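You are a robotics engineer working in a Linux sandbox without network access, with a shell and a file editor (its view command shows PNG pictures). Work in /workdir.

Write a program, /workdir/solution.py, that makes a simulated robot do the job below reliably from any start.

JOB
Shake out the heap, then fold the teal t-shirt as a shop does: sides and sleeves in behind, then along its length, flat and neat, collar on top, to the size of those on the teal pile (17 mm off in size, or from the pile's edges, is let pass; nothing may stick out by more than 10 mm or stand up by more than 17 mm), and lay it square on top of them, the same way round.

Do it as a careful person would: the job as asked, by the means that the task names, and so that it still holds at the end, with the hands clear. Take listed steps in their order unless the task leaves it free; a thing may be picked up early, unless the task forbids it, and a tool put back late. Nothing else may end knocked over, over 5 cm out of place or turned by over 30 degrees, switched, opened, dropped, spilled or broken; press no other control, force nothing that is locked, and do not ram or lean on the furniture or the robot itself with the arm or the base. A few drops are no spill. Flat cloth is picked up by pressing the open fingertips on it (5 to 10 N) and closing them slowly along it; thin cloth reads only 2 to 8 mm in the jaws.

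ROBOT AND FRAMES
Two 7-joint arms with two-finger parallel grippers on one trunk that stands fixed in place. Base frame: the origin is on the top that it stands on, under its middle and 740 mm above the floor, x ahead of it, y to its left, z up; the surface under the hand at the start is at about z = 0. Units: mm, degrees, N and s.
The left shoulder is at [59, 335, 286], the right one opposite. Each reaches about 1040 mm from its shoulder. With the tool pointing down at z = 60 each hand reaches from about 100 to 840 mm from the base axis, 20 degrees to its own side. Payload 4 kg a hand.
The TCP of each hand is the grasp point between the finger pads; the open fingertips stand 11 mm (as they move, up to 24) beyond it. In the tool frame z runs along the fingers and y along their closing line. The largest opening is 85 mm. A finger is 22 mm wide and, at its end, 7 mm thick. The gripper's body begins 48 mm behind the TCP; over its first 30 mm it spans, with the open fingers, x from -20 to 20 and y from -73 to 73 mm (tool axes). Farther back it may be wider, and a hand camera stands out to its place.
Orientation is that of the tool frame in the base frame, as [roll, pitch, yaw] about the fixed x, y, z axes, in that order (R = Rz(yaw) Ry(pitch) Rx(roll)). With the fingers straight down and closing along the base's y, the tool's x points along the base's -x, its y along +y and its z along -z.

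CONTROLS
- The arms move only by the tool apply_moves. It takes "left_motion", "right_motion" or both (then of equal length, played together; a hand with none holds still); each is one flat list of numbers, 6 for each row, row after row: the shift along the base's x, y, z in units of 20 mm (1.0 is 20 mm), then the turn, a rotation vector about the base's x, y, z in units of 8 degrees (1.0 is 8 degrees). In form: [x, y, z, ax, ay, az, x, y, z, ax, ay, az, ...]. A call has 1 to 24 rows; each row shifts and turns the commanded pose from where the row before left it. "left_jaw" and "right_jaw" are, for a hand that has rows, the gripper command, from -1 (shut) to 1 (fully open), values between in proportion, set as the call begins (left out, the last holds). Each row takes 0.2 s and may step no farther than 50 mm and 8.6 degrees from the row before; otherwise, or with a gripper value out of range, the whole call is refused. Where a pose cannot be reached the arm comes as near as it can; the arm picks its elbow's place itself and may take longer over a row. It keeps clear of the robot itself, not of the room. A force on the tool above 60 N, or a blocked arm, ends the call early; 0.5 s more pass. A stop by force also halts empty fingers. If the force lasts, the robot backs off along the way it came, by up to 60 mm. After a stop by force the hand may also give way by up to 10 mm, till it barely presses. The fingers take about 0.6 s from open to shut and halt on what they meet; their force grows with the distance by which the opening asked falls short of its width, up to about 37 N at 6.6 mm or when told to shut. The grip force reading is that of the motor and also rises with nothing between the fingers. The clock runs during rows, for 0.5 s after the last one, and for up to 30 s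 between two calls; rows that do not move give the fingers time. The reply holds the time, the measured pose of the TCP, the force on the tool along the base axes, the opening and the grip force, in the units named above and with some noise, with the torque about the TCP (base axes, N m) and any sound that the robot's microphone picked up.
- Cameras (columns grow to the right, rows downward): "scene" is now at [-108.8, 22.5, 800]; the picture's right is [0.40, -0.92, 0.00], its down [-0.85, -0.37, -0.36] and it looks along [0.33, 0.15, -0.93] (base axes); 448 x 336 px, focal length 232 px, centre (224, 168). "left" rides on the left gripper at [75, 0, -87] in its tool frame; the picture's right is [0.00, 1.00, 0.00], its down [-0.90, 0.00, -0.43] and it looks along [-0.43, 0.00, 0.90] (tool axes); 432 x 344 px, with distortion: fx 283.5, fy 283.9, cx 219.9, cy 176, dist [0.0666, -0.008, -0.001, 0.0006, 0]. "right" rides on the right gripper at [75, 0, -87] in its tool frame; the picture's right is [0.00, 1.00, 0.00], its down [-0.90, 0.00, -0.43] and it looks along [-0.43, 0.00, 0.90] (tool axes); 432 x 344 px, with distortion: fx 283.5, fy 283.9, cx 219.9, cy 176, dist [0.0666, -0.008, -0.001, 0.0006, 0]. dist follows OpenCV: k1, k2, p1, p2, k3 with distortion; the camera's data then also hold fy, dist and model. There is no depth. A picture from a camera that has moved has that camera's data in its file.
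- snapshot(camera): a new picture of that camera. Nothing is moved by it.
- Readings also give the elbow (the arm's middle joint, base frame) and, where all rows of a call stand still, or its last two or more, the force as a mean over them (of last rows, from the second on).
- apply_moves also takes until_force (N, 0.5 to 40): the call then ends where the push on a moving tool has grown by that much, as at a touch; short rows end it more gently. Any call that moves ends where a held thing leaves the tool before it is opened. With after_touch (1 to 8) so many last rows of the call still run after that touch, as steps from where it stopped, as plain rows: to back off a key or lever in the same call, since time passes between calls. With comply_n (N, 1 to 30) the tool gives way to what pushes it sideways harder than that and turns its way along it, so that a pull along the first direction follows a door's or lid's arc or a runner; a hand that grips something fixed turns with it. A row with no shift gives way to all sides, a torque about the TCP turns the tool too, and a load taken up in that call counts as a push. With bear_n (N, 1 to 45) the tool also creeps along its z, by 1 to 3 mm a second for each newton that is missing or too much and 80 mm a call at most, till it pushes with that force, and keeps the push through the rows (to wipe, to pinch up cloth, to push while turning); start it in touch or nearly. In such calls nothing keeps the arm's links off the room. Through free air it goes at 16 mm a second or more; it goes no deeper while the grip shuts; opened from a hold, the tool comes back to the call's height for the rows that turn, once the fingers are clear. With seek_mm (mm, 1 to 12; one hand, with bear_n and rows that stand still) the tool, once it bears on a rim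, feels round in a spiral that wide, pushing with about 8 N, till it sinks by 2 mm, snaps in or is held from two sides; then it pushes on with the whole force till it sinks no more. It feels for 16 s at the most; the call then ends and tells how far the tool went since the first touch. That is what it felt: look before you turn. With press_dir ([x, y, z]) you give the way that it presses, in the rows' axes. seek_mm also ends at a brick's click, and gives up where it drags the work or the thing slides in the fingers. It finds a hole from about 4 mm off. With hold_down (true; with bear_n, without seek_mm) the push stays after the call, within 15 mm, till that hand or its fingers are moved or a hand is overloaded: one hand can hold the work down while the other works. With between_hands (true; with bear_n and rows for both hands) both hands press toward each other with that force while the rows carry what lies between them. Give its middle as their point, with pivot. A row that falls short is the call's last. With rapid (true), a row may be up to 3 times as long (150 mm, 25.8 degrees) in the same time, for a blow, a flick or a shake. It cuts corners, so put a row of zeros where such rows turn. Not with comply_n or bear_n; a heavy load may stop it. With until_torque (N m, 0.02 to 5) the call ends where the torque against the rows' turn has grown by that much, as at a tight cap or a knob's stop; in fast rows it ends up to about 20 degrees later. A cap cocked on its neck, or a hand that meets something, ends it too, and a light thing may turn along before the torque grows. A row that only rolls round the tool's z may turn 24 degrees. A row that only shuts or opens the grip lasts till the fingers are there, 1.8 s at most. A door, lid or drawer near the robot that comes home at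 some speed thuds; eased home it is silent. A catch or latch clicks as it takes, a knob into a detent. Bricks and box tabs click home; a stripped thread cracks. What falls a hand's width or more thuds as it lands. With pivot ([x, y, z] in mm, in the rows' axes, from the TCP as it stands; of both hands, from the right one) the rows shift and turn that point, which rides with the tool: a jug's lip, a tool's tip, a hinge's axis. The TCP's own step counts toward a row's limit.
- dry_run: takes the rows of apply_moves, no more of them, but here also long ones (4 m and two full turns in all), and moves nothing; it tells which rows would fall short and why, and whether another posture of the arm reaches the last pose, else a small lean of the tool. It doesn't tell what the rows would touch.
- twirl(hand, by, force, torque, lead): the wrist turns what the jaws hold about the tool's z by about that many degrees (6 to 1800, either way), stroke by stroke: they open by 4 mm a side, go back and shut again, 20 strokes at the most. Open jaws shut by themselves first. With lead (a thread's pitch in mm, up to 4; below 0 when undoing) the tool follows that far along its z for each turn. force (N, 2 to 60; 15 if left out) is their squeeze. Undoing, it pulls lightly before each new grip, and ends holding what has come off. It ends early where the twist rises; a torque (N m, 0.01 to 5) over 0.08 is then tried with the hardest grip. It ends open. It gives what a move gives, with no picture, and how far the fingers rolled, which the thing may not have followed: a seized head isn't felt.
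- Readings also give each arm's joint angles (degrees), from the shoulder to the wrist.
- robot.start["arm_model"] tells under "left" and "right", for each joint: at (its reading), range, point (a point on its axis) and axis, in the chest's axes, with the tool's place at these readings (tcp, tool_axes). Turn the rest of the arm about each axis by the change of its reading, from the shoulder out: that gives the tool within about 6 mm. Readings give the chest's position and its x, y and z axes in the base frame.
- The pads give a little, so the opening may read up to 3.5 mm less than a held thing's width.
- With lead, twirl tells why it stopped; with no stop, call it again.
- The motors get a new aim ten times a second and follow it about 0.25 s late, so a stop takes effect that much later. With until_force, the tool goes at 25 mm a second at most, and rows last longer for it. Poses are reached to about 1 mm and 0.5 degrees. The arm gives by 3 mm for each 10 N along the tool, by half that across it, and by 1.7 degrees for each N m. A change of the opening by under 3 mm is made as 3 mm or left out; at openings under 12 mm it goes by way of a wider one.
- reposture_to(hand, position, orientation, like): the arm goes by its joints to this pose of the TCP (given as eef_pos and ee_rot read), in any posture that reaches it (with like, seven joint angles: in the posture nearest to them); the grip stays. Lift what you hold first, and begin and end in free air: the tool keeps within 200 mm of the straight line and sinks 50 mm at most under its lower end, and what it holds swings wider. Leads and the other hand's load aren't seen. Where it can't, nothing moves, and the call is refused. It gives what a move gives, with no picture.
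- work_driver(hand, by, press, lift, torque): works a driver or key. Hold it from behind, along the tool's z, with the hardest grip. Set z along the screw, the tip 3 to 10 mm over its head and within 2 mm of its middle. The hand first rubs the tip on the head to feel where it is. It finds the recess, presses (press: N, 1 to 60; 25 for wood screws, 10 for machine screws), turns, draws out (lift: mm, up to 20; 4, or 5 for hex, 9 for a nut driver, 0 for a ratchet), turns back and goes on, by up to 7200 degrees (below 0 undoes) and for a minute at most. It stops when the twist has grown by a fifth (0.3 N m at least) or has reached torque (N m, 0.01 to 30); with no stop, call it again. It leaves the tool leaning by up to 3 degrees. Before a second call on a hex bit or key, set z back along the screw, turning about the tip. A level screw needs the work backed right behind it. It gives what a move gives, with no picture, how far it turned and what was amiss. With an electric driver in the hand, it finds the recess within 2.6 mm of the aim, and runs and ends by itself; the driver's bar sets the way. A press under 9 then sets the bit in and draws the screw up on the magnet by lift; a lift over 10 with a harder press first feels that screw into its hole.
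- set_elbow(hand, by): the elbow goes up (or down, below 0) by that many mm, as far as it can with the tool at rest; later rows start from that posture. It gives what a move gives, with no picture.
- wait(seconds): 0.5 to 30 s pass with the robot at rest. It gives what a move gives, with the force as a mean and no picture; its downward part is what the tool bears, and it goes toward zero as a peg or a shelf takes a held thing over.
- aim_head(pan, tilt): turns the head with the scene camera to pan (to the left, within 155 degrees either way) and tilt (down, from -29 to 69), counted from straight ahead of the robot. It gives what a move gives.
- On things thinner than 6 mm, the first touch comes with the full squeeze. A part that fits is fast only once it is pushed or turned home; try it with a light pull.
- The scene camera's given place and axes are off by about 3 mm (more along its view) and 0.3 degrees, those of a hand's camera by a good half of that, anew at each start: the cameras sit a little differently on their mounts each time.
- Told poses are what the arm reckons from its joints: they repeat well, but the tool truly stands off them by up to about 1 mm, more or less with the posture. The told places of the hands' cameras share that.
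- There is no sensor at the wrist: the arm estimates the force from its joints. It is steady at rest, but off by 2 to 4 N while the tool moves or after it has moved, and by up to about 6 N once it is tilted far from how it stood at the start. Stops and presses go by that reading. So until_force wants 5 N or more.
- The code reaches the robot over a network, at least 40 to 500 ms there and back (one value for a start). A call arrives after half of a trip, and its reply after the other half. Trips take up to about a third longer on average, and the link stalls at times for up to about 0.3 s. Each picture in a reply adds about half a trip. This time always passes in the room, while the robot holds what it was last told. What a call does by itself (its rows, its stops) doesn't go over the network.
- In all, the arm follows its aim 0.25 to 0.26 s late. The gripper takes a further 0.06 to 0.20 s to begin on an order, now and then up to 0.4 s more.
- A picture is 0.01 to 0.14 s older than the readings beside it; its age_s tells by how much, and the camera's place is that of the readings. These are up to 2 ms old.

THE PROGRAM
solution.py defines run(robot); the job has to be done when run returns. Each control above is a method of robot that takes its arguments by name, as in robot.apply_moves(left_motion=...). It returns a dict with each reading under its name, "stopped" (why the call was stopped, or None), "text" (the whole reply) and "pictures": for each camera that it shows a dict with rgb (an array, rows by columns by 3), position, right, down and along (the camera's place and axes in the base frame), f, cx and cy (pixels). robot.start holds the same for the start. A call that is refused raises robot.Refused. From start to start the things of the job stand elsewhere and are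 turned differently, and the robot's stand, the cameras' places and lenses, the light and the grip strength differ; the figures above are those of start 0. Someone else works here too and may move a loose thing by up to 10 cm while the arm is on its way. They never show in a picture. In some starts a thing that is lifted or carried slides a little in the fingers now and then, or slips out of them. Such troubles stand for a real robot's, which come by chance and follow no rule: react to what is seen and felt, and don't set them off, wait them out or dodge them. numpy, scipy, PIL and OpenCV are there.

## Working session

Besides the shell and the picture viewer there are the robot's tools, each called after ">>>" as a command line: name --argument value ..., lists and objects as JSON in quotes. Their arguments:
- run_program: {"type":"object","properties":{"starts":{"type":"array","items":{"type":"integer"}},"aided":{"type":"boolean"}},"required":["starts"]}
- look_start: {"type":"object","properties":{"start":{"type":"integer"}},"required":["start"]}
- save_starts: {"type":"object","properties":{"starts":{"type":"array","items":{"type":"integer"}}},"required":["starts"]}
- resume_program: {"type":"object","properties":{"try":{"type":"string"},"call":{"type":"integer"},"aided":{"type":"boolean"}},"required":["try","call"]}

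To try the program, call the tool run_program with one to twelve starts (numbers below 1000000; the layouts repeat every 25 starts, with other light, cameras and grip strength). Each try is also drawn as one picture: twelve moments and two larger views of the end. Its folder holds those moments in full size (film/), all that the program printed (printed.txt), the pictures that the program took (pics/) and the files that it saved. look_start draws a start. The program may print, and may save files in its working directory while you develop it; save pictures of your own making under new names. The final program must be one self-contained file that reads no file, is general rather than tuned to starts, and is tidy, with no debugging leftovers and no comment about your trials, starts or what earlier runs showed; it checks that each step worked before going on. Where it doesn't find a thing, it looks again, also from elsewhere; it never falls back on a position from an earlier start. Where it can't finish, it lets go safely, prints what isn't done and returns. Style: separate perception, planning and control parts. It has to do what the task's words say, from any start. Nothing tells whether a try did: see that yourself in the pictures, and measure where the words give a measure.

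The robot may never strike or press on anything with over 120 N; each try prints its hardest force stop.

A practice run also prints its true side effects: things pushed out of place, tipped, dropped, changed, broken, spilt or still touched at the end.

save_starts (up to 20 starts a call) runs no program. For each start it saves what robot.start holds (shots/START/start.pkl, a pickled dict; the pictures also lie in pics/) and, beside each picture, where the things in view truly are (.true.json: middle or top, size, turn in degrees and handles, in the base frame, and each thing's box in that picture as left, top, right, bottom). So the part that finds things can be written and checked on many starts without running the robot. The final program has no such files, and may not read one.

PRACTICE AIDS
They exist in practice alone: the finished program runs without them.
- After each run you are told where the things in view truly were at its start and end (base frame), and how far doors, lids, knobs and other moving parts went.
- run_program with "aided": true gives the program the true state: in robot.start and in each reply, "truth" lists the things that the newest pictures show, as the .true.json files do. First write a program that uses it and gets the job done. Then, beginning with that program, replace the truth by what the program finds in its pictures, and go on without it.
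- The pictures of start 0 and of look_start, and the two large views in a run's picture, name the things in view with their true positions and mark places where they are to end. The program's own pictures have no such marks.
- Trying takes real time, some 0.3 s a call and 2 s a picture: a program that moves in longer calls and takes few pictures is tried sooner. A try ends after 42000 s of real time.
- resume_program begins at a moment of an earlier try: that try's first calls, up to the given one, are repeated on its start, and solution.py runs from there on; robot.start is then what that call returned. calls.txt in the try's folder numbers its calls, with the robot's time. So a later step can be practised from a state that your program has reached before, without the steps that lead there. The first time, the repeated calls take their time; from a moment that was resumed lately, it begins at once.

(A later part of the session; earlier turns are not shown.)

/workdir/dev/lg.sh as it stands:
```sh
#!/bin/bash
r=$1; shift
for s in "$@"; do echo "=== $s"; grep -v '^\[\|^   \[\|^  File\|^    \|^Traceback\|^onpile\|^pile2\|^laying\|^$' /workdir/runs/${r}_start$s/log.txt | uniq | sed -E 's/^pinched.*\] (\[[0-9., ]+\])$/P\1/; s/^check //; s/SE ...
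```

>>> run_program --starts '[150,151,152,153,154,156,157,159,160,161,163,164]' --aided true

```text
start 150: the program ran to its end; ended at 477 s after 230 calls; force stops 0; side effects: none; picture: runs/027_start150/film.png
truly, at the start (base frame, mm): teal t-shirt middle [160.0, 76.0, 32.0], its own corners (two of the hem, then the upper outer ends) [[89.0, 40.0, 1.0], [152.0, 76.0, 1.0], [245.0, 5.0, 1.0], [79.0, 124.0, 1.0]], the middle of its top edge [246.0, 88.0, 5.0], 21% lying open; folded teal t-shirt middle [261.0, 286.0, 52.0], turned -73.0 degrees; folded teal t-shirt middle [273.0, 288.0, 31.0], turned -72.0 degrees; folded teal t-shirt middle [265.0, 293.0, 10.0], turned -75.0 degrees; yellow duster middle [440.0, -420.0, 20.0], its own corners [[502.0, -412.0, 1.0], [578.0, -475.0, 17.0], [341.0, -525.0, 2.0], [389.0, -329.0, 1.0]], 27% lying open
truly, at the end (base frame, mm): teal t-shirt middle [250.0, 282.0, 74.0], its own corners (two of the hem, then the upper outer ends) [[311.0, 340.0, 67.0], [340.0, 263.0, 67.0], [276.0, 247.0, 71.0], [252.0, 329.0, 72.0]], the middle of its top edge [372.0, 311.0, 64.0], 30% lying open; yellow duster middle [440.0, -420.0, 20.0], its own corners [[502.0, -412.0, 1.0], [578.0, -475.0, 17.0], [341.0, -525.0, 2.0], [389.0, -329.0, 1.0]], 27% lying open; folded teal t-shirt middle [273.0, 288.0, 31.0], turned -72.0 degrees; folded teal t-shirt middle [265.0, 293.0, 10.0], turned -75.0 degrees
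Done: the shirt lies folded on the pile.

start 151: the program ran to its end; ended at 473 s after 224 calls; force stops 0; side effects: none; picture: runs/027_start151/film.png
truly, at the start (base frame, mm): teal t-shirt middle [221.0, 181.0, 32.0], its own corners (two of the hem, then the upper outer ends) [[142.0, 186.0, 1.0], [215.0, 185.0, 1.0], [258.0, 77.0, 1.0], [176.0, 264.0, 1.0]], the middle of its top edge [302.0, 148.0, 5.0], 21% lying open; folded teal t-shirt middle [231.0, 576.0, 52.0], turned -97.0 degrees; folded teal t-shirt middle [241.0, 568.0, 31.0], turned -96.0 degrees; folded teal t-shirt middle [235.0, 573.0, 10.0], turned -98.0 degrees; yellow duster middle [440.0, -220.0, 20.0], its own corners [[502.0, -212.0, 1.0], [578.0, -275.0, 17.0], [341.0, -325.0, 2.0], [389.0, -129.0, 1.0]], 27% lying open
truly, at the end (base frame, mm): teal t-shirt middle [211.0, 579.0, 75.0], its own corners (two of the hem, then the upper outer ends) [[312.0, 628.0, 70.0], [281.0, 551.0, 71.0], [208.0, 544.0, 83.0], [224.0, 603.0, 67.0]], the middle of its top edge [334.0, 561.0, 64.0], 28% lying open; folded teal t-shirt middle [232.0, 581.0, 52.0], turned -99.0 degrees; leaflet middle [537.0, -620.0, 133.0], turned -90.0 degrees; folded teal t-shirt middle [241.0, 571.0, 31.0], turned -97.0 degrees; wooden caddy middle [228.0, -675.0, 35.0], turned -90.0 degrees; sanding block middle [107.0, -475.0, 18.0], turned -90.0 degrees
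Done: the shirt lies folded on the pile.

start 152: the program ran to its end; ended at 529 s after 229 calls; force stops 0; side effects: none; picture: runs/027_start152/film.png
truly, at the start (base frame, mm): teal t-shirt middle [233.0, 33.0, 32.0], its own corners (two of the hem, then the upper outer ends) [[155.0, 20.0, 1.0], [226.0, 36.0, 1.0], [293.0, -59.0, 1.0], [170.0, 104.0, 1.0]], the middle of its top edge [319.0, 20.0, 5.0], 21% lying open; folded teal t-shirt middle [278.0, 344.0, 52.0], turned -95.0 degrees; folded teal t-shirt middle [289.0, 338.0, 31.0], turned -94.0 degrees; folded teal t-shirt middle [283.0, 342.0, 10.0], turned -97.0 degrees; yellow duster middle [440.0, -420.0, 20.0], its own corners [[502.0, -412.0, 1.0], [578.0, -475.0, 17.0], [341.0, -525.0, 2.0], [389.0, -329.0, 1.0]], 27% lying open
truly, at the end (base frame, mm): teal t-shirt middle [267.0, 349.0, 74.0], its own corners (two of the hem, then the upper outer ends) [[329.0, 406.0, 71.0], [338.0, 289.0, 69.0], [274.0, 292.0, 82.0], [311.0, 377.0, 76.0]], the middle of its top edge [395.0, 335.0, 63.0], 31% lying open; folded teal t-shirt middle [279.0, 345.0, 52.0], turned -95.0 degrees; yellow duster middle [440.0, -420.0, 20.0], its own corners [[502.0, -412.0, 1.0], [578.0, -475.0, 17.0], [341.0, -525.0, 2.0], [389.0, -329.0, 1.0]], 27% lying open; folded teal t-shirt middle [289.0, 339.0, 31.0], turned -94.0 degrees; folded teal t-shirt middle [283.0, 343.0, 10.0], turned -97.0 degrees
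Done: the shirt lies folded on the pile.

start 153: the program ran to its end; ended at 456 s after 217 calls; force stops 0; side effects: none; picture: runs/027_start153/film.png
truly, at the start (base frame, mm): teal t-shirt middle [235.0, 314.0, 32.0], its own corners (two of the hem, then the upper outer ends) [[156.0, 309.0, 1.0], [228.0, 318.0, 1.0], [285.0, 216.0, 1.0], [179.0, 391.0, 1.0]], the middle of its top edge [319.0, 292.0, 5.0], 20% lying open; yellow duster middle [440.0, -170.0, 20.0], its own corners [[502.0, -162.0, 1.0], [578.0, -225.0, 17.0], [341.0, -275.0, 2.0], [389.0, -79.0, 1.0]], 27% lying open; folded teal t-shirt middle [267.0, 587.0, 52.0], turned -86.0 degrees; folded teal t-shirt middle [280.0, 590.0, 31.0], turned -84.0 degrees; folded teal t-shirt middle [273.0, 593.0, 10.0], turned -87.0 degrees
truly, at the end (base frame, mm): teal t-shirt middle [258.0, 587.0, 74.0], its own corners (two of the hem, then the upper outer ends) [[336.0, 636.0, 68.0], [331.0, 571.0, 69.0], [282.0, 546.0, 78.0], [270.0, 624.0, 73.0]], the middle of its top edge [382.0, 592.0, 62.0], 29% lying open; folded teal t-shirt middle [267.0, 587.0, 52.0], turned -86.0 degrees; leaflet middle [537.0, -570.0, 133.0], turned -90.0 degrees; folded teal t-shirt middle [280.0, 590.0, 31.0], turned -84.0 degrees; folded teal t-shirt middle [273.0, 593.0, 10.0], turned -87.0 degrees; wooden caddy middle [228.0, -625.0, 35.0], turned -90.0 degrees; sanding block middle [107.0, -425.0, 18.0], turned -90.0 degrees
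Done: the shirt lies folded on the pile.

start 154: the program ran to its end; ended at 591 s after 232 calls; force stops 0; side effects: none; picture: runs/027_start154/film.png
truly, at the start (base frame, mm): teal t-shirt middle [151.0, 168.0, 32.0], its own corners (two of the hem, then the upper outer ends) [[74.0, 147.0, 1.0], [144.0, 170.0, 1.0], [219.0, 81.0, 1.0], [82.0, 232.0, 1.0]], the middle of its top edge [238.0, 162.0, 5.0], 21% lying open; folded teal t-shirt middle [293.0, 353.0, 52.0], turned -99.0 degrees; folded teal t-shirt middle [303.0, 344.0, 31.0], turned -98.0 degrees; folded teal t-shirt middle [297.0, 349.0, 10.0], turned -101.0 degrees; yellow duster middle [440.0, -320.0, 20.0], its own corners [[502.0, -312.0, 1.0], [578.0, -375.0, 17.0], [341.0, -425.0, 2.0], [389.0, -229.0, 1.0]], 27% lying open
truly, at the end (base frame, mm): teal t-shirt middle [284.0, 358.0, 74.0], its own corners (two of the hem, then the upper outer ends) [[384.0, 401.0, 70.0], [379.0, 298.0, 69.0], [276.0, 293.0, 73.0], [288.0, 390.0, 73.0]], the middle of its top edge [398.0, 342.0, 64.0], 28% lying open; folded teal t-shirt middle [297.0, 366.0, 52.0], turned -100.0 degrees; folded teal t-shirt middle [306.0, 354.0, 31.0], turned -98.0 degrees; folded teal t-shirt middle [300.0, 356.0, 10.0], turned -99.0 degrees; leaflet middle [537.0, -720.0, 133.0], turned -90.0 degrees; yellow duster middle [440.0, -320.0, 20.0], its own corners [[502.0, -312.0, 1.0], [578.0, -375.0, 17.0], [341.0, -425.0, 2.0], [391.0, -230.0, 1.0]], 26% lying open; sanding block middle [107.0, -575.0, 18.0], turned -90.0 degrees
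Done: the shirt lies folded on the pile.

start 156: the program ran to its end; ended at 474 s after 228 calls; force stops 0; side effects: none; picture: runs/027_start156/film.png
truly, at the start (base frame, mm): teal t-shirt middle [243.0, 221.0, 32.0], its own corners (two of the hem, then the upper outer ends) [[169.0, 193.0, 1.0], [236.0, 222.0, 1.0], [319.0, 141.0, 1.0], [168.0, 278.0, 1.0]], the middle of its top edge [330.0, 223.0, 5.0], 21% lying open; folded teal t-shirt middle [135.0, 564.0, 52.0], turned -75.0 degrees; folded teal t-shirt middle [147.0, 567.0, 31.0], turned -73.0 degrees; yellow duster middle [440.0, -220.0, 20.0], its own corners [[502.0, -212.0, 1.0], [578.0, -275.0, 17.0], [341.0, -325.0, 2.0], [389.0, -129.0, 1.0]], 27% lying open; folded teal t-shirt middle [140.0, 572.0, 10.0], turned -76.0 degrees
truly, at the end (base frame, mm): teal t-shirt middle [125.0, 560.0, 75.0], its own corners (two of the hem, then the upper outer ends) [[201.0, 636.0, 67.0], [203.0, 535.0, 75.0], [152.0, 523.0, 85.0], [129.0, 591.0, 71.0]], the middle of its top edge [240.0, 601.0, 64.0], 29% lying open; leaflet middle [537.0, -620.0, 133.0], turned -90.0 degrees; folded teal t-shirt middle [139.0, 558.0, 52.0], turned -75.0 degrees; folded teal t-shirt middle [143.0, 566.0, 10.0], turned -76.0 degrees; wooden caddy middle [228.0, -675.0, 35.0], turned -90.0 degrees; sanding block middle [107.0, -475.0, 18.0], turned -90.0 degrees
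Done: the shirt lies folded on the pile.

start 157: the program ran to its end; ended at 494 s after 212 calls; force stops 0; side effects: none; picture: runs/027_start157/film.png
truly, at the start (base frame, mm): teal t-shirt middle [219.0, -14.0, 32.0], its own corners (two of the hem, then the upper outer ends) [[148.0, -50.0, 1.0], [211.0, -14.0, 1.0], [304.0, -85.0, 1.0], [138.0, 34.0, 1.0]], the middle of its top edge [305.0, -2.0, 5.0], 20% lying open; yellow duster middle [440.0, -520.0, 20.0], its own corners [[502.0, -512.0, 1.0], [578.0, -575.0, 17.0], [341.0, -625.0, 2.0], [389.0, -429.0, 1.0]], 27% lying open; folded teal t-shirt middle [237.0, 169.0, 52.0], turned -101.0 degrees; folded teal t-shirt middle [247.0, 158.0, 31.0], turned -100.0 degrees
truly, at the end (base frame, mm): teal t-shirt middle [224.0, 173.0, 74.0], its own corners (two of the hem, then the upper outer ends) [[311.0, 187.0, 70.0], [290.0, 105.0, 68.0], [251.0, 164.0, 71.0], [245.0, 224.0, 79.0]], the middle of its top edge [345.0, 161.0, 64.0], 30% lying open; yellow duster middle [440.0, -520.0, 20.0], its own corners [[502.0, -512.0, 1.0], [578.0, -575.0, 17.0], [341.0, -625.0, 2.0], [389.0, -429.0, 1.0]], 27% lying open
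Done: the shirt lies folded on the pile.

start 159: the program ran to its end; ended at 504 s after 210 calls; force stops 0; side effects: none; picture: runs/027_start159/film.png
truly, at the start (base frame, mm): teal t-shirt middle [259.0, 223.0, 32.0], its own corners (two of the hem, then the upper outer ends) [[181.0, 241.0, 1.0], [253.0, 228.0, 1.0], [278.0, 114.0, 1.0], [228.0, 312.0, 1.0]], the middle of its top edge [333.0, 177.0, 5.0], 20% lying open; folded teal t-shirt middle [241.0, 493.0, 52.0], turned -102.0 degrees; folded teal t-shirt middle [250.0, 483.0, 31.0], turned -101.0 degrees; folded teal t-shirt middle [245.0, 491.0, 10.0], turned -104.0 degrees; yellow duster middle [440.0, -220.0, 20.0], its own corners [[502.0, -212.0, 1.0], [578.0, -275.0, 17.0], [341.0, -325.0, 2.0], [389.0, -129.0, 1.0]], 27% lying open
truly, at the end (base frame, mm): teal t-shirt middle [225.0, 496.0, 74.0], its own corners (two of the hem, then the upper outer ends) [[314.0, 522.0, 70.0], [312.0, 450.0, 69.0], [235.0, 458.0, 79.0], [245.0, 532.0, 72.0]], the middle of its top edge [339.0, 460.0, 64.0], 28% lying open; folded teal t-shirt middle [243.0, 499.0, 52.0], turned -105.0 degrees; folded teal t-shirt middle [251.0, 487.0, 31.0], turned -103.0 degrees; leaflet middle [537.0, -620.0, 133.0], turned -90.0 degrees; folded teal t-shirt middle [245.0, 491.0, 10.0], turned -104.0 degrees; wooden caddy middle [228.0, -675.0, 35.0], turned -90.0 degrees; sanding block middle [107.0, -475.0, 18.0], turned -90.0 degrees
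Done: the shirt lies folded on the pile.

start 160: the program ran to its end; ended at 470 s after 209 calls; force stops 0; side effects: none; picture: runs/027_start160/film.png
truly, at the start (base frame, mm): teal t-shirt middle [221.0, 47.0, 32.0], its own corners (two of the hem, then the upper outer ends) [[144.0, 27.0, 1.0], [214.0, 49.0, 1.0], [288.0, -41.0, 1.0], [153.0, 112.0, 1.0]], the middle of its top edge [308.0, 40.0, 5.0], 21% lying open; folded teal t-shirt middle [294.0, 278.0, 52.0], turned -114.0 degrees; folded teal t-shirt middle [301.0, 274.0, 31.0], turned -113.0 degrees; folded teal t-shirt middle [297.0, 283.0, 10.0], turned -116.0 degrees; yellow duster middle [440.0, -420.0, 20.0], its own corners [[502.0, -412.0, 1.0], [578.0, -475.0, 17.0], [341.0, -525.0, 2.0], [389.0, -329.0, 1.0]], 27% lying open
truly, at the end (base frame, mm): teal t-shirt middle [283.0, 279.0, 74.0], its own corners (two of the hem, then the upper outer ends) [[390.0, 267.0, 67.0], [346.0, 193.0, 70.0], [266.0, 225.0, 73.0], [302.0, 301.0, 74.0]], the middle of its top edge [394.0, 243.0, 64.0], 28% lying open; yellow duster middle [440.0, -420.0, 20.0], its own corners [[502.0, -412.0, 1.0], [578.0, -475.0, 17.0], [341.0, -525.0, 2.0], [389.0, -329.0, 1.0]], 27% lying open; folded teal t-shirt middle [301.0, 274.0, 31.0], turned -113.0 degrees; folded teal t-shirt middle [297.0, 283.0, 10.0], turned -116.0 degrees
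Done: the shirt lies folded on the pile.

start 161: the program ran to its end; ended at 500 s after 225 calls; force stops 0; side effects: none; picture: runs/027_start161/film.png
truly, at the start (base frame, mm): teal t-shirt middle [245.0, 50.0, 32.0], its own corners (two of the hem, then the upper outer ends) [[167.0, 41.0, 1.0], [239.0, 53.0, 1.0], [300.0, -45.0, 1.0], [186.0, 124.0, 1.0]], the middle of its top edge [331.0, 32.0, 5.0], 20% lying open; folded teal t-shirt middle [286.0, 342.0, 52.0], turned -112.0 degrees; folded teal t-shirt middle [293.0, 336.0, 31.0], turned -110.0 degrees; folded teal t-shirt middle [289.0, 346.0, 10.0], turned -113.0 degrees
truly, at the end (base frame, mm): teal t-shirt middle [276.0, 345.0, 73.0], its own corners (two of the hem, then the upper outer ends) [[374.0, 368.0, 70.0], [351.0, 294.0, 72.0], [284.0, 278.0, 76.0], [323.0, 359.0, 68.0]], the middle of its top edge [389.0, 302.0, 64.0], 29% lying open; folded teal t-shirt middle [287.0, 347.0, 52.0], turned -114.0 degrees; yellow duster middle [440.0, -420.0, 20.0], its own corners [[502.0, -412.0, 1.0], [578.0, -475.0, 17.0], [341.0, -525.0, 2.0], [389.0, -329.0, 1.0]], 27% lying open; folded teal t-shirt middle [294.0, 341.0, 31.0], turned -112.0 degrees; folded teal t-shirt middle [289.0, 345.0, 10.0], turned -113.0 degrees
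Done: the shirt lies folded on the pile.

start 163: the program ran to its end; ended at 527 s after 228 calls; force stops 0; side effects: none; picture: runs/027_start163/film.png
truly, at the start (base frame, mm): teal t-shirt middle [246.0, 279.0, 32.0], its own corners (two of the hem, then the upper outer ends) [[170.0, 302.0, 1.0], [241.0, 284.0, 1.0], [258.0, 169.0, 1.0], [222.0, 370.0, 1.0]], the middle of its top edge [317.0, 227.0, 5.0], 21% lying open; yellow duster middle [440.0, -220.0, 20.0], its own corners [[502.0, -212.0, 1.0], [578.0, -275.0, 17.0], [341.0, -325.0, 2.0], [389.0, -129.0, 1.0]], 27% lying open; folded teal t-shirt middle [125.0, 548.0, 52.0], turned -71.0 degrees; folded teal t-shirt middle [128.0, 554.0, 10.0], turned -73.0 degrees
truly, at the end (base frame, mm): teal t-shirt middle [109.0, 543.0, 74.0], its own corners (two of the hem, then the upper outer ends) [[188.0, 615.0, 70.0], [207.0, 535.0, 68.0], [179.0, 501.0, 74.0], [106.0, 581.0, 71.0]], the middle of its top edge [214.0, 587.0, 64.0], 28% lying open; leaflet middle [537.0, -620.0, 133.0], turned -90.0 degrees; folded teal t-shirt middle [125.0, 548.0, 52.0], turned -71.0 degrees; wooden caddy middle [228.0, -675.0, 35.0], turned -90.0 degrees; folded teal t-shirt middle [128.0, 554.0, 10.0], turned -73.0 degrees; sanding block middle [107.0, -475.0, 18.0], turned -90.0 degrees
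Done: the shirt lies folded on the pile.

start 164: the program ran to its end; ended at 565 s after 238 calls; force stops 0; side effects: none; picture: runs/027_start164/film.png
truly, at the start (base frame, mm): teal t-shirt middle [254.0, 244.0, 32.0], its own corners (two of the hem, then the upper outer ends) [[179.0, 272.0, 1.0], [249.0, 250.0, 1.0], [259.0, 134.0, 1.0], [235.0, 337.0, 1.0]], the middle of its top edge [321.0, 189.0, 5.0], 21% lying open; folded teal t-shirt middle [230.0, 592.0, 52.0], turned -59.0 degrees; yellow duster middle [440.0, -170.0, 20.0], its own corners [[502.0, -162.0, 1.0], [578.0, -225.0, 17.0], [341.0, -275.0, 2.0], [389.0, -79.0, 1.0]], 27% lying open; folded teal t-shirt middle [239.0, 591.0, 31.0], turned -58.0 degrees; folded teal t-shirt middle [231.0, 592.0, 10.0], turned -61.0 degrees
truly, at the end (base frame, mm): teal t-shirt middle [214.0, 589.0, 74.0], its own corners (two of the hem, then the upper outer ends) [[271.0, 673.0, 74.0], [333.0, 583.0, 73.0], [248.0, 560.0, 75.0], [216.0, 636.0, 75.0]], the middle of its top edge [313.0, 650.0, 64.0], 29% lying open; leaflet middle [537.0, -570.0, 133.0], turned -90.0 degrees; folded teal t-shirt middle [239.0, 591.0, 31.0], turned -58.0 degrees; wooden caddy middle [228.0, -625.0, 35.0], turned -90.0 degrees; sanding block middle [107.0, -425.0, 18.0], turned -90.0 degrees
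Done: the shirt lies folded on the pile.
```

```bash
cd /workdir; cat dev/w14.py; echo ------; cat dev/lg2.sh; echo -----; dev/lg2.sh 027 150 151 152 153 154 156 157 159 160 161 163 164 | cut -c1-200
```

```text
"""Last top view of each finish: python3 dev/w14.py RUNNO..."""
exec(open('/workdir/dev/w1.py').read().split("if __name__")[0])
ims=[]
for no in sys.argv[1:]:
  for run in runs_of([no]):
    fs=sorted(glob.glob(f'/workdir/runs/{run}/snap_*.pkl')); tag=[f[:-4].split('_')[-1] for f in fs]
    for i in range(3,len(fs)):
        if tag[i-3:i+1]==['pat']*4 and (i+1==len(fs) or tag[i+1]!='pat'):
            while i+1<len(fs) and tag[i+1]=='slid' and 'left' in fs[i+1] and not (i+2<len(fs) and 'right' in fs[i+2]): i+=1
            v,=load(run,[i]); P=true_pile(run); t=[t for t in v.truth or [] if t['name']=='teal t-shirt']
            o=P.local(outline_of(on_pile(v,replace(P,top=57.)))); s='s %d %d t %d %d = %dx%d'%(o[:,0].min(),o[:,0].max(),o[:,1].min(),o[:,1].max(),*np.ptp(o,axis=0))
            if t:
                t=t[0]; f=lambda k:'%d,%d'%tuple(P.local(np.array(k[:2]))); s+=' z%d n %s box %s'%(t['top_z'],f(t['neck']),' '.join(map(f,t['corners'])))
            print(run[9:],s); ims.append(upright([v],P,1.1,78,run[9:]))
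sheet(ims,int(os.environ.get('C',6)))
------
#!/bin/bash
/workdir/dev/lg.sh "$@" | sed -E 's/\|hem [^|]*\|HEM//g; s/\|hem no//g; s/flat no ([0-9]+)[0-9]{3}\.0/a\1/g; s/\|P\[[^]]*\]//g; s/span [0-9.]+ ([0-9]+)[0-9.]*/s\1/g; s/flat \[[^]]*\] [-0-9.]+ ([0-9]+)[0-9.]* ([0-9]+)[0-9.]*/FLAT \1 \2/g; s/folded \[[^]]*\] [-0-9.]+ ([0-9.]+) ([0-9.]+) 20.0/F \1x\2/g; s/\|strip [^|]*//g; s/the first side.s crease is off/c1/g; s/the width is off/w/g; s/the length is off/l/g; s/a part sticks out/out/g; s/it hangs over/over/g; s/a lower layer shows/shows/g; s/it lies aside/aside/g; s/([0-9])\.[0-9]+/\1/g; s/OPEN /O/g; s/BYONE (l|r)[a-z]*/ONE\1/g; s/\|pile [^|]*//; s/\|felt [0-9]+//g'
-----
=== 150
felt 24|top 56|O0|s386|hem 291 6|s297|FLAT 413 159|rough 20|c1 3|w 13|F 192x224|l 7|out 4|F 194x223|misfit -7 0|misfit -5 0|misfit -5 0|aside -5|over 13|shows 0
=== 151
felt 16|top 57|O0|s387|hem 289 0|s290|FLAT 427 157|rough 22|c1 3|w -2|F 182x220|l 2|out 1|F 183x218|misfit 10 2|misfit 8 0|misfit 6 0|misfit 7 0|aside 7|over 12|shows 0
=== 152
felt 12|top 57|O0|s362|hem 290 4|s286|FLAT 419 157|rough 23|c1 -6|w 0|F 180x227|l 11|out 4|F 180x228|misfit -17 7|misfit 0 0|misfit 2 0|aside 2|over 14|shows 0
=== 153
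felt 16|top 57|O0|s364|hem 289 0|s297|FLAT 421 157|rough 19|c1 4|w -4|F 181x218|l -0|out 2|F 181x219|misfit 7 0|misfit 3 0|misfit 4 0|aside 4|over 7|shows 0
=== 154
felt 20|top 56|O0|s370|hem 295 0|s297|FLAT 425 159|rough 21|c1 1|w 2|F 182x214|l -1|out 4|F 183x215|misfit -21 11|misfit 1 8|misfit 1 8|aside 1|over 16|shows 8
=== 156
felt 16|top 57|O0|s378|hem 302 1|s307|FLAT 419 160|rough 20|c1 -0|w 0|F 181x217|l 0|out 2|F 182x216|misfit 17 5|misfit 3 0|misfit 3 0|aside 3|over 11|shows 0
=== 157
felt 20|top 56|O0|s369|hem 294 3|s293|FLAT 425 158|rough 20|c1 0|w -2|F 180x220|l 1|out 2|F 181x220|misfit -3 0|misfit -1 0|aside -1|over 11|shows 0
=== 159
felt 16|top 57|O0|s376|hem 282 0|s281|FLAT 419 158|rough 22|c1 4|w 2|F 185x216|l -0|out 1|F 184x214|misfit -3 0|misfit -3 0|aside -3|over 8|shows 0
=== 160
felt 16|top 57|O0|s363|hem 293 3|s291|FLAT 416 159|rough 26|c1 -9|w 1|F 181x209|l -5|out 2|F 181x211|misfit -3 0|misfit -3 0|aside -3|over 7|shows 0
=== 161
felt 20|top 57|O0|s370|hem 287 4|s299|FLAT 418 155|rough 22|c1 -0|w 1|F 182x214|l -3|out 4|F 182x214|misfit -11 8|misfit -2 5|misfit -0 2|aside -0|over 11|shows 2
=== 163
felt 20|top 56|O0|s360|hem 289 3|s282|FLAT 417 158|rough 19|c1 3|w -3|F 180x212|l -4|out 4|F 180x212|misfit 7 0|misfit 3 0|misfit 5 0|aside 5|over 9|shows 0
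=== 164
felt 16|top 57|O0|s374|hem 296 3|s289|FLAT 409 156|rough 34|hem 301 -1|s297|FLAT 421 156|rough 22|c1 -3|w 5|F 192x210|l -7|out 2|F 190x210|misfit 13 7|misfit 3 1|misfit 6 3|aside 6|over 13|shows 3
```

```bash
cd /workdir; cat dev/src/e_job.py
```

```text
MOST_TRIES = 6
PATIENCE = 1500.0


class Job:
    """The steps of the job, each followed by a look at what it has done."""

    def __init__(self, robot):
        self.arms = Arms(robot)
        self.room = None
        self.line = 0.0
        self.shirt = None
        self.prints = []
        self.misses = 0
        self.last_try = False
        self.faults = []
        self.undone = "the shirt is not shaken out, folded or on the pile"

    def do(self):
        views = self.survey()
        for tries in range(1, MOST_TRIES + 1):
            self.last_try = tries == MOST_TRIES or self.arms.state["time"] > PATIENCE
            try:
                return self.attempt(views or self.look_round())
            except Setback as trouble:
                if self.last_try:
                    raise
                print(f"Beginning again: {trouble}.")
                self.undone = "the shirt is not spread, folded or on the pile"
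                self.let_go()
                views = None

    def attempt(self, views):
        flat = self.spread(views)
        self.undone = "the shirt is not folded or on the pile"
        up = self.fold(flat)
        self.undone = "the folded shirt is not on the pile"
        self.stack(up)
        self.undone = "the shirt does not lie neat and square on the pile"
        self.finish()
        if self.faults:
            raise Setback("; ".join(self.faults))

    def check(self, off, allowed, what):
        """A fault ends the try. In the last try it is only noted, so that the shirt still gets to the pile."""
        if abs(off) > allowed:
            fault = f"{what} by {abs(off):.0f} mm"
            if not self.last_try:
                raise Setback(fault)
            self.faults.append(fault)

    def insist(self, step, *arguments, look=None):
        """Does a step that begins with a pinch; after a new look if the pinch has missed."""
        self.misses = 0
        while True:
            try:
                return step(*arguments)
            except Missed:
                self.misses += 1
                if self.misses > 2:
                    raise
                (look or self.look_at_work)()

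    # Looking

    def look(self, places, height, **options):
        for hand in HANDS:
            if hand not in places:
                self.arms.rest(hand)
        return self.arms.look_from(camera_poses(places, height, self.room, **options))

    def look_round(self):
        for hand in HANDS:
            self.arms.straighten(hand)
        return [view for left, right in (((380, 250), (380, -280)), ((300, 560), (330, 20)))
                for view in self.look({"left": left, "right": right}, 560)]

    def survey(self):
        views = self.look_round()
        self.room = Room(wall_distance(views) or 640.0, clutter(views), self.find_pile(views))
        self.room.pile.top = self.feel_pile()
        self.look_at_pile()
        self.line = work_line(self.room)
        return views

    def find_pile(self, views):
        for place in ((170, 640), (200, 150), (450, 650), (450, -200), None):
            prints = [(distance(view.place[:2], xy), xy) for view in views for drops in view.print_drops()
                      for xy in view.at_height(drops[1:2], 50.0)]
            if prints:
                return self.measure_pile(min(prints, key=lambda found: found[0])[1], views)
            if place:
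                views = self.look({"left" if place[1] > 200 else "right": place}, 520)
        raise Setback("the pile is not to be seen")

    def measure_pile(self, near, earlier):
        over = self.look({"left": near}, 440, towards=near)
        views = over + earlier
        for aside in ((130, 0), (60, 120), (60, -120)):
            views += self.look({"left": near + aside}, 440, towards=near)
            drops = raised_print(views)
            if drops is not None:
                return pile_in(over[0], drops)
        raise Setback("the pile cannot be measured")

    def feel_pile(self):
        """The pile's height, which a touch tells better than the pictures."""
        pile = self.room.pile
        start = self.touch(Pinch(pile.point(-30.0, 0.0), pile.up, 0.0, z=pile.top + 18.0), 40.0, 40.0)
        lower = start[2] - self.arms.position("left")[2] - 18.0
        self.arms.go({"left": shifted(start, z=60.0)}, holding=False)
        return pile.top - lower if lower < 15.0 else pile.top

    def look_at_pile(self):
        """Measures the pile's place anew, in case it has been moved."""
        for aside in ((0, 0), (0, 0), (90, 0), (60, 90)):
            before = self.room.pile
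            view, = self.look({"left": before.middle + aside}, 440, towards=before.middle)
            drops = print_near(view, before.middle, before.top)
            if drops is not None:
                self.room.pile = pile_in(view, drops)
                if distance(before.middle, self.room.pile.middle) < 25.0:
                    return
        raise Setback("the pile is no longer to be seen")

    def find_heap(self, views=None):
        """Looks at the shirt from several sides; tells whether it lies on the table."""
        def footprint(views):
            return loose_teal(teal_footprint([beside_pile(view, self.room.pile) for view in views])[0], self.room)

        self.shirt = footprint(views or self.look_round())
        if area_of(self.shirt) < 7000.0:
            return False
        middle = MAP_XY[self.shirt].mean(axis=0)
        hand = "right" if middle[0] < 330 and middle[1] < 330 or middle[1] < 0 else "left"
        self.shirt = footprint([view for aside in ((100, -70), (110, 90), (-30, 80), (-30, -100))
                                for view in self.look({hand: middle + aside}, 440, towards=middle)])
        return True

    def look_at_work(self, z=4.0):
        views = self.look({hand: (360.0, self.line + SIDE[hand] * 110) for hand in HANDS}, 500,
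                          yaws={hand: SIDE[hand] * 90.0 for hand in HANDS})
        teal, _ = teal_from_above([beside_pile(view, self.room.pile) for view in views], z)
        self.shirt, self.prints = loose_teal(teal, self.room), prints_in(views)
        return views

    # Taking and letting go

    def pinch(self, poses, opening, over=90.0, least=0.8):
        """Takes up cloth at these poses, in which the open fingertips would touch what it lies on."""
        arms, room = self.arms, self.room
        arms.travel(reaching({hand: shifted(p, z=over + 110.0) for hand, p in poses.items()}, room, opening), opening)
        for hand in poses:
            arms.straighten(hand)
        if not self.misses and has_moved(self.shirt, [arms.view(hand) for hand in poses]):
            raise Missed("the shirt has been moved")
        arms.travel(reaching({hand: shifted(p, z=over) for hand, p in poses.items()}, room, opening))
        empty = poses
        for _ in range(2):
            arms.press(empty)
            arms.set_jaws(empty, 0.0)
            empty = {hand: p for hand, p in empty.items() if arms.width(hand) < least}
            if not empty:
                return
            arms.set_jaws(empty, opening + 10.0, rows=2)
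        self.release(poses, opening)
        raise Missed("a pinch came up empty")

    def carry(self, wanted, **options):
        self.arms.go(ways_through(wanted, self.room), **options)
        self.arms.check_hold(wanted)

    def release(self, hands, opening, away=((0.0, 0.0, 0.0), (0.0, 0.0, 105.0))):
        """Opens the jaws and draws the fingers out of the cloth, and from there on by these shifts."""
        arms = self.arms
        arms.set_jaws(hands, opening, rows=2)
        wanted = {hand: [np.r_[along_fingers(arms.aim[hand], -43.0) + step, arms.aim[hand][3:]] for step in away] for hand in hands}
        with suppress(Setback):
            arms.go(ways_through(wanted, self.room, opening), holding=False)

    def let_go(self):
        """Puts down on the work line whatever the hands hold, and takes them away."""
        arms = self.arms
        shut = [hand for hand in HANDS if arms.jaws.get(hand) == 0.0]
        if shut:
            middle = np.mean([arms.aim[hand][:3] for hand in shut], axis=0)
            if middle[2] > 90.0 and any(map(arms.holds, shut)):
                steps = [(*middle[:2], 400.0), (500.0, self.line, 400.0), (480.0, self.line, 330.0), (270.0, self.line, 70.0)]
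                with suppress(Setback):
                    arms.go(ways_through({hand: [arms.aim[hand] + np.r_[step - middle, 0, 0, 0] for step in steps] for hand in shut},
                                         self.room))
            self.release(shut, HEAP_OPENING)
        arms.rest_both()

    def approach(self, hand, p, opening):
        """Brings one hand over this pose, with the other out of its way."""
        self.arms.rest(OTHER[hand])
        self.arms.travel(reaching({hand: shifted(p, z=150.0)}, self.room, opening), opening)
        self.arms.straighten(hand)

    def touch(self, spot, opening, depth):
        """Lowers the left hand's open fingertips from this spot till they bear; gives the pose at which they began."""
        start = pinch_poses({"left": spot}, opening, self.room)[0]["left"]
        self.approach("left", start, opening)
        self.arms.feel("left", start, depth, force=5.0)
        return start

    def pat(self, hand, spots, closing, z, yaw=None, opening=50.0, depth=0.0):
        """Presses the open fingertips down to this height at each spot; with a depth, to where they first feel the cloth."""
        arms, poses = self.arms, []
        for spot in spots:
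            poses.append(pinch_poses({hand: Pinch(spot, closing, 0.5, z=z, yaw=yaw)}, opening, self.room)[0][hand])
            yaw = poses[-1][3]
        self.approach(hand, poses[0], opening)
        lower = arms.feel(hand, poses[0], depth) if depth else 0.0
        way = [shifted(p, z=dz - lower) for p in poses for dz in (55.0, 14.0, 0.0, 0.0, 45.0)]
        arms.go({hand: way + [shifted(way[-1], z=60.0)]}, holding=False, step=48.0)

    # Shaking out

    def spread(self, views):
        """Shakes the shirt out till it lies flat on its front, with its hem to the wall."""
        lay = self.insist(self.open_heap, Lay(np.zeros(2)), look=self.find_heap) if self.find_heap(views) else self.take_off_pile()
        for _ in range(14):
            views = self.look_at_work()
            flat = None if self.prints else flat_in(self.shirt)
            if flat and roughness_in(views, flat) < 0.023 + 0.006 * max(lay.times_by_hem, 1):
                return flat
            hem = lay.hem(self.shirt, self.prints, self.room.pile)
            by_hem = hem and (flat or hem.front_up or lay.times_by_hem < 2)
            lay = self.insist(self.spread_by_hem if by_hem else self.open_heap, lay)
        raise Setback("the shirt does not come to lie flat")

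    def hang(self, way, ahead, z):
        """Lifts what the hands hold and brings it over a lane that runs this way."""
        lane = lane_for(self.arms.aim, self.line, way)
        top = lane.through((ahead, z))
        up = {hand: shifted(p, z=90.0) for hand, p in self.arms.aim.items()}
        self.carry({hand: [up[hand], (up[hand] + top[hand][0]) / 2] + top[hand] for hand in HANDS})
        return lane

    def draw_taut(self, lane, ahead, z, most, ease):
        """Moves the hands apart till the cloth between them pulls; gives the lane of that width, less the ease."""
        arms = self.arms
        arms.move(ways_through(replace(lane, half=most).through((ahead, z)), self.room), step=20.0, until_force=6.0)
        arms.check_hold(HANDS)
        return replace(lane, half=distance(arms.position("left"), arms.position("right")) / 2 - ease)

    def shake(self, lane, ahead, z):
        top = ways_through(lane.through((ahead, z + 50.0)), self.room)
        self.arms.go({hand: [shifted(p, z=dz) for dz in (0, -110, -110, 0, 0, -110, -110, -50)]
                      for hand, (p,) in top.items()}, step=140.0, rapid=True)

    def open_heap(self, lay):
        """Shakes the shirt by two far ends and draws it out over the table; by one end if it does not fall open."""
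        grips = farthest_grips(self.shirt, self.room, lay.lowest)
        self.pinch(grips, HEAP_OPENING, over=140.0)
        lane = self.draw_taut(self.hang((1.0, 0.0), 0.0, 440.0), 0.0, 440.0, 240.0, 6.0)
        if lane.half < 150.0 or lay.hands == 2 and is_bunched(self.shirt, self.room.pile):
            hand = max(HANDS, key=lambda hand: grips[hand][:2] @ lay.lowest)
            self.release([OTHER[hand]], HEAP_OPENING, [(0.0, SIDE[OTHER[hand]] * 60.0, 0.0)])
            self.arms.rest(OTHER[hand])
            return self.shake_by_one_end(hand)
        self.shake(lane, 0.0, 440.0)
        far = self.room.wall - WORK_X - 118.0
        lane = replace(lane, half=lane.half - 15.0)
        self.carry(lane.through((far, 400), (far - 10, 330), (far - 140, 220), (far - 270, 100)), step=40)
        self.release(HANDS, HEAP_OPENING)
        return Lay(lane.way, hands=2)

    def shake_by_one_end(self, hand):
        """Lets the shirt fall open from one hand and draws it out slantwise, so that both ends can be taken."""
        here = self.arms.aim[hand]
        lane = Lane(np.array([WORK_X, self.line]), heading(-45.0 * SIDE[hand]), 0.0, {hand: here[3]})
        self.carry({hand: [shifted(here, z=max(450.0 - here[2], 0.0))] + lane.through((0.0, 550.0))[hand]})
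        self.shake(lane, 0.0, 550.0)
        self.carry(lane.through((200, 520), (200, 440), (0, 270), (-220, 70)), step=40)
        self.release([hand], HEAP_OPENING)
        return Lay(lane.way, hands=1)

    def take_off_pile(self):
        """Takes back a shirt that has not come to lie on the pile as it should."""
        arms, pile = self.arms, self.room.pile
        self.touch(Pinch(pile.point(60.0, 55.0), pile.up, 0.2, z=pile.top + 56.0), HEAP_OPENING, 56.0)
        arms.set_jaws(["left"], 0.0)
        if not arms.holds("left"):
            self.release(["left"], HEAP_OPENING)
            raise Setback("the shirt is neither on the table nor on the pile")
        return self.shake_by_one_end("left")

    def spread_by_hem(self, lay):
        """Shakes the shirt by the corners of its hem and draws it out flat on its front.

        If the hands would have to cross for that, it is only turned sideways, front up.
        """
        hem = lay.hem(self.shirt, self.prints, self.room.pile)
        if not hem:
            return lay
        sideways = (-1 if hem.front_up else 1) * hem.out[0] < -0.4
        self.pinch(pinch_poses(hem_pinches(hem, hem.front_up != sideways), 28.0, self.room)[0], 28.0)
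        if sideways:
            left_is_nearer = self.arms.aim["left"][0] < self.arms.aim["right"][0]
            lane = self.hang((0.0, 1.0 if left_is_nearer else -1.0), -60.0, 480.0)
            self.carry(lane.through((-140, 425), (-10, 230), (125, 55), (145, 32)), step=40)
        else:
            lane = self.hang((1.0, 0.0), -50.0, 530.0)
            lane = self.draw_taut(lane, -50.0, 530.0, lane.half + 30.0, 3.0)
            self.shake(lane, -50.0, 530.0)
            far = self.room.wall - WORK_X - 92.0
            self.carry(lane.through((-130, 495), (-205, 462), (-220, 425), (-130, 335), (20, 180), (far - 30, 55), (far, 32)), step=40)
        self.release(HANDS, 36.0)
        return Lay(-lane.way, 2, lay.times_by_hem + 1, sideways)

    # Folding

    def fold(self, flat):
        """Folds both sides in and then the hem up; tells which way the collar points."""
        pile = self.room.pile
        wanted = side_crease(pile)
        first = side_of("left", flat.up)

        self.insist(self.fold_side, flat, "left", wanted - 4.0)
        self.look_at_work(5.0)
        flat = flat.followed(self.shirt, -first)
        over = flat.edge_line(first, 30.0, flat.length - 70.0) - wanted
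        self.check(over(flat.length / 2), 22.0, "the first side's crease is off")

        self.insist(self.fold_side, flat, "right", lambda s: wanted(s) - 2.0 - np.clip(over(s), -8.0, 8.0))
        self.look_at_work(8.0)
        strip = spread_in(self.shirt, flat.up)
        left, right = strip.chest()
        self.check((left - right).max() - pile.width - 5.0, 15.0, "the width is off")
        for hand in HANDS:
            spots = [(s, wanted(s) - 10.0) for s in (42, 140, 240)] + [(335, 66), (310, 30)]
            self.pat(hand, [strip.point(s, side_of(hand, strip.up) * t) for s, t in spots], strip.up, 9.0, SIDE[hand] * 270.0)

        self.look_at_work(8.0)
        self.insist(lambda: self.turn_over(length_fold(spread_in(self.shirt, strip.up), pile.length - 6.0), 30.0))
        self.look_at_work(12.0)
        folded = folded_in(self.shirt, strip.up)
        self.check(folded.length + 2.0 - pile.length, 15.0, "the length is off")
        self.check(sticking_out(self.shirt, folded), 12.0, "a part sticks out")
        self.pat("right", [folded.point(*spot) for spot in ((55, -45), (55, 45), (15, 45), (15, -45))], left_of(folded.up), 15.0, -180.0)
        return folded.up

    def fold_side(self, flat, hand, crease):
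        if self.misses:
            flat = spread_in(self.shirt, flat.up) if hand == "left" else flat.followed(self.shirt, side_of(hand, flat.up))
        self.turn_over(side_fold(flat, hand, crease), 32.0)

    def turn_over(self, parts, opening):
        """If a hand loses the flap on the way, the other takes it back."""
        arms = self.arms
        self.pinch(pinch_poses({hand: part.pinch for hand, part in parts.items()}, opening, self.room)[0], opening)
        ways = ways_through({hand: part.way_from(arms.aim[hand]) for hand, part in parts.items()}, self.room)
        try:
            arms.go(ways, step=35)
        except Setback as trouble:
            arms.move({hand: way[arms.off(ways).argmin()::-1] for hand, way in ways.items()}, step=35)
            self.release(parts, opening)
            raise Missed(trouble)
        self.release(parts, 26.0)

    # Stacking

    def stack(self, up):
        self.look_at_pile()
        self.look_at_work(12.0)
        self.insist(self.lay_on_pile, up)

    def lay_on_pile(self, up):
        """Takes the folded shirt, which lies on its front, by its foot and turns it over on to the pile."""
        arms, room, folded = self.arms, self.room, folded_in(self.shirt, up)
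        grips, _ = pinch_poses(foot_pinches(folded, self.shirt, 12.0 + 4.0 * self.misses), 50.0, room)
        bites = {hand: folded.local(along_fingers(p, BITE)[:2]) * [1, -1] + [16.0, 0.0] for hand, p in grips.items()}
        laying = laying_ways(room.pile, folded.length, bites, room)
        lifting = {hand: [shifted(p, along * folded.up, z) for along, z in ((20, 55), (60, 120), (130, 200), (130, 295))]
                   for hand, p in grips.items()}
        lifting = ways_through(lifting, room)
        across = ways_through(swing({hand: lifting[hand][-1] for hand in HANDS}, {hand: laying[hand][0] for hand in HANDS}), room)

        self.pinch(grips, 50.0, least=3.5)
        arms.go({hand: lifting[hand] + across[hand] + laying[hand][:1] for hand in HANDS}, step=40)
        arms.check_hold(HANDS)
        arms.go({hand: way[1:] for hand, way in laying.items()}, step=25)
        arms.check_hold(HANDS)
        self.release(HANDS, 34.0, [np.r_[ahead * room.pile.up, z] for ahead, z in ((-8, 0), (20, 60), (60, 130))])
        arms.move({hand: laying[hand][:1] + across[hand][::-1] for hand in HANDS}, step=80.0, rapid=True)

    def finish(self):
        """Squares the shirt up on the pile, pats it flat and looks how it lies."""
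        pile = self.room.pile
        views = [self.view_of_pile(aside) for aside in ((110, -70), (200, 0), (110, 70), (0, 0))]
        drops = raised_print(views)
        if drops is None or drops[:, 2].mean() < pile.top + 9.0:
            raise Setback("its print is not on top")
        off, _ = misfit(views[-1], pile)
        for worth in (5.0, 7.0):
            if abs(off) >= worth:
                self.slide(off)
                off, _ = misfit(self.view_of_pile(), pile)
        spots = [(15, 45), (55, 45), (55, -45), (15, -45), (-35, -45), (-85, -45), (-85, 45), (-35, 45)]
        with suppress(Setback):
            self.pat("left", [pile.point(*spot) for spot in spots], left_of(pile.up), pile.top + 32.0, opening=44.0, depth=28.0)
        view = self.view_of_pile()
        off, showing = misfit(view, pile)
        self.check(off, 11.0, "it lies aside")
        self.check(sticking_out(on_pile(view, pile), pile), 20.0, "it hangs over")
        self.check(showing, 10.0, "a lower layer shows")
        self.arms.rest_both()

    def view_of_pile(self, aside=(0.0, 0.0)):
        middle = self.room.pile.middle
        return self.look({"left": middle + aside}, 400, towards=middle)[0]

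    def slide(self, off):
        """Presses on the shirt on the pile and slides its shoulders this far to the right."""
        arms, pile = self.arms, self.room.pile
        self.touch(Pinch(pile.point(30.0, 0.0), pile.up, 0.5, z=pile.top + 32.0), 80.0, 36.0)
        end = squared(arms.aim["left"], pile, off)
        arms.move({"left": [end, end]}, step=5.0)
        arms.go({"left": shifted(arms.aim["left"], z=90.0)}, holding=False)


def run(robot):
    job = Job(robot)
    try:
        job.do()
    except (Setback, robot.Refused) as trouble:
        print(f"Not done: {job.undone} ({trouble}).")
        try:
            job.let_go()
        except (Setback, robot.Refused) as trouble:
            print(f"The hands could not be taken clear ({trouble}).")
    else:
        print("Done: the shirt lies folded on the pile.")
```

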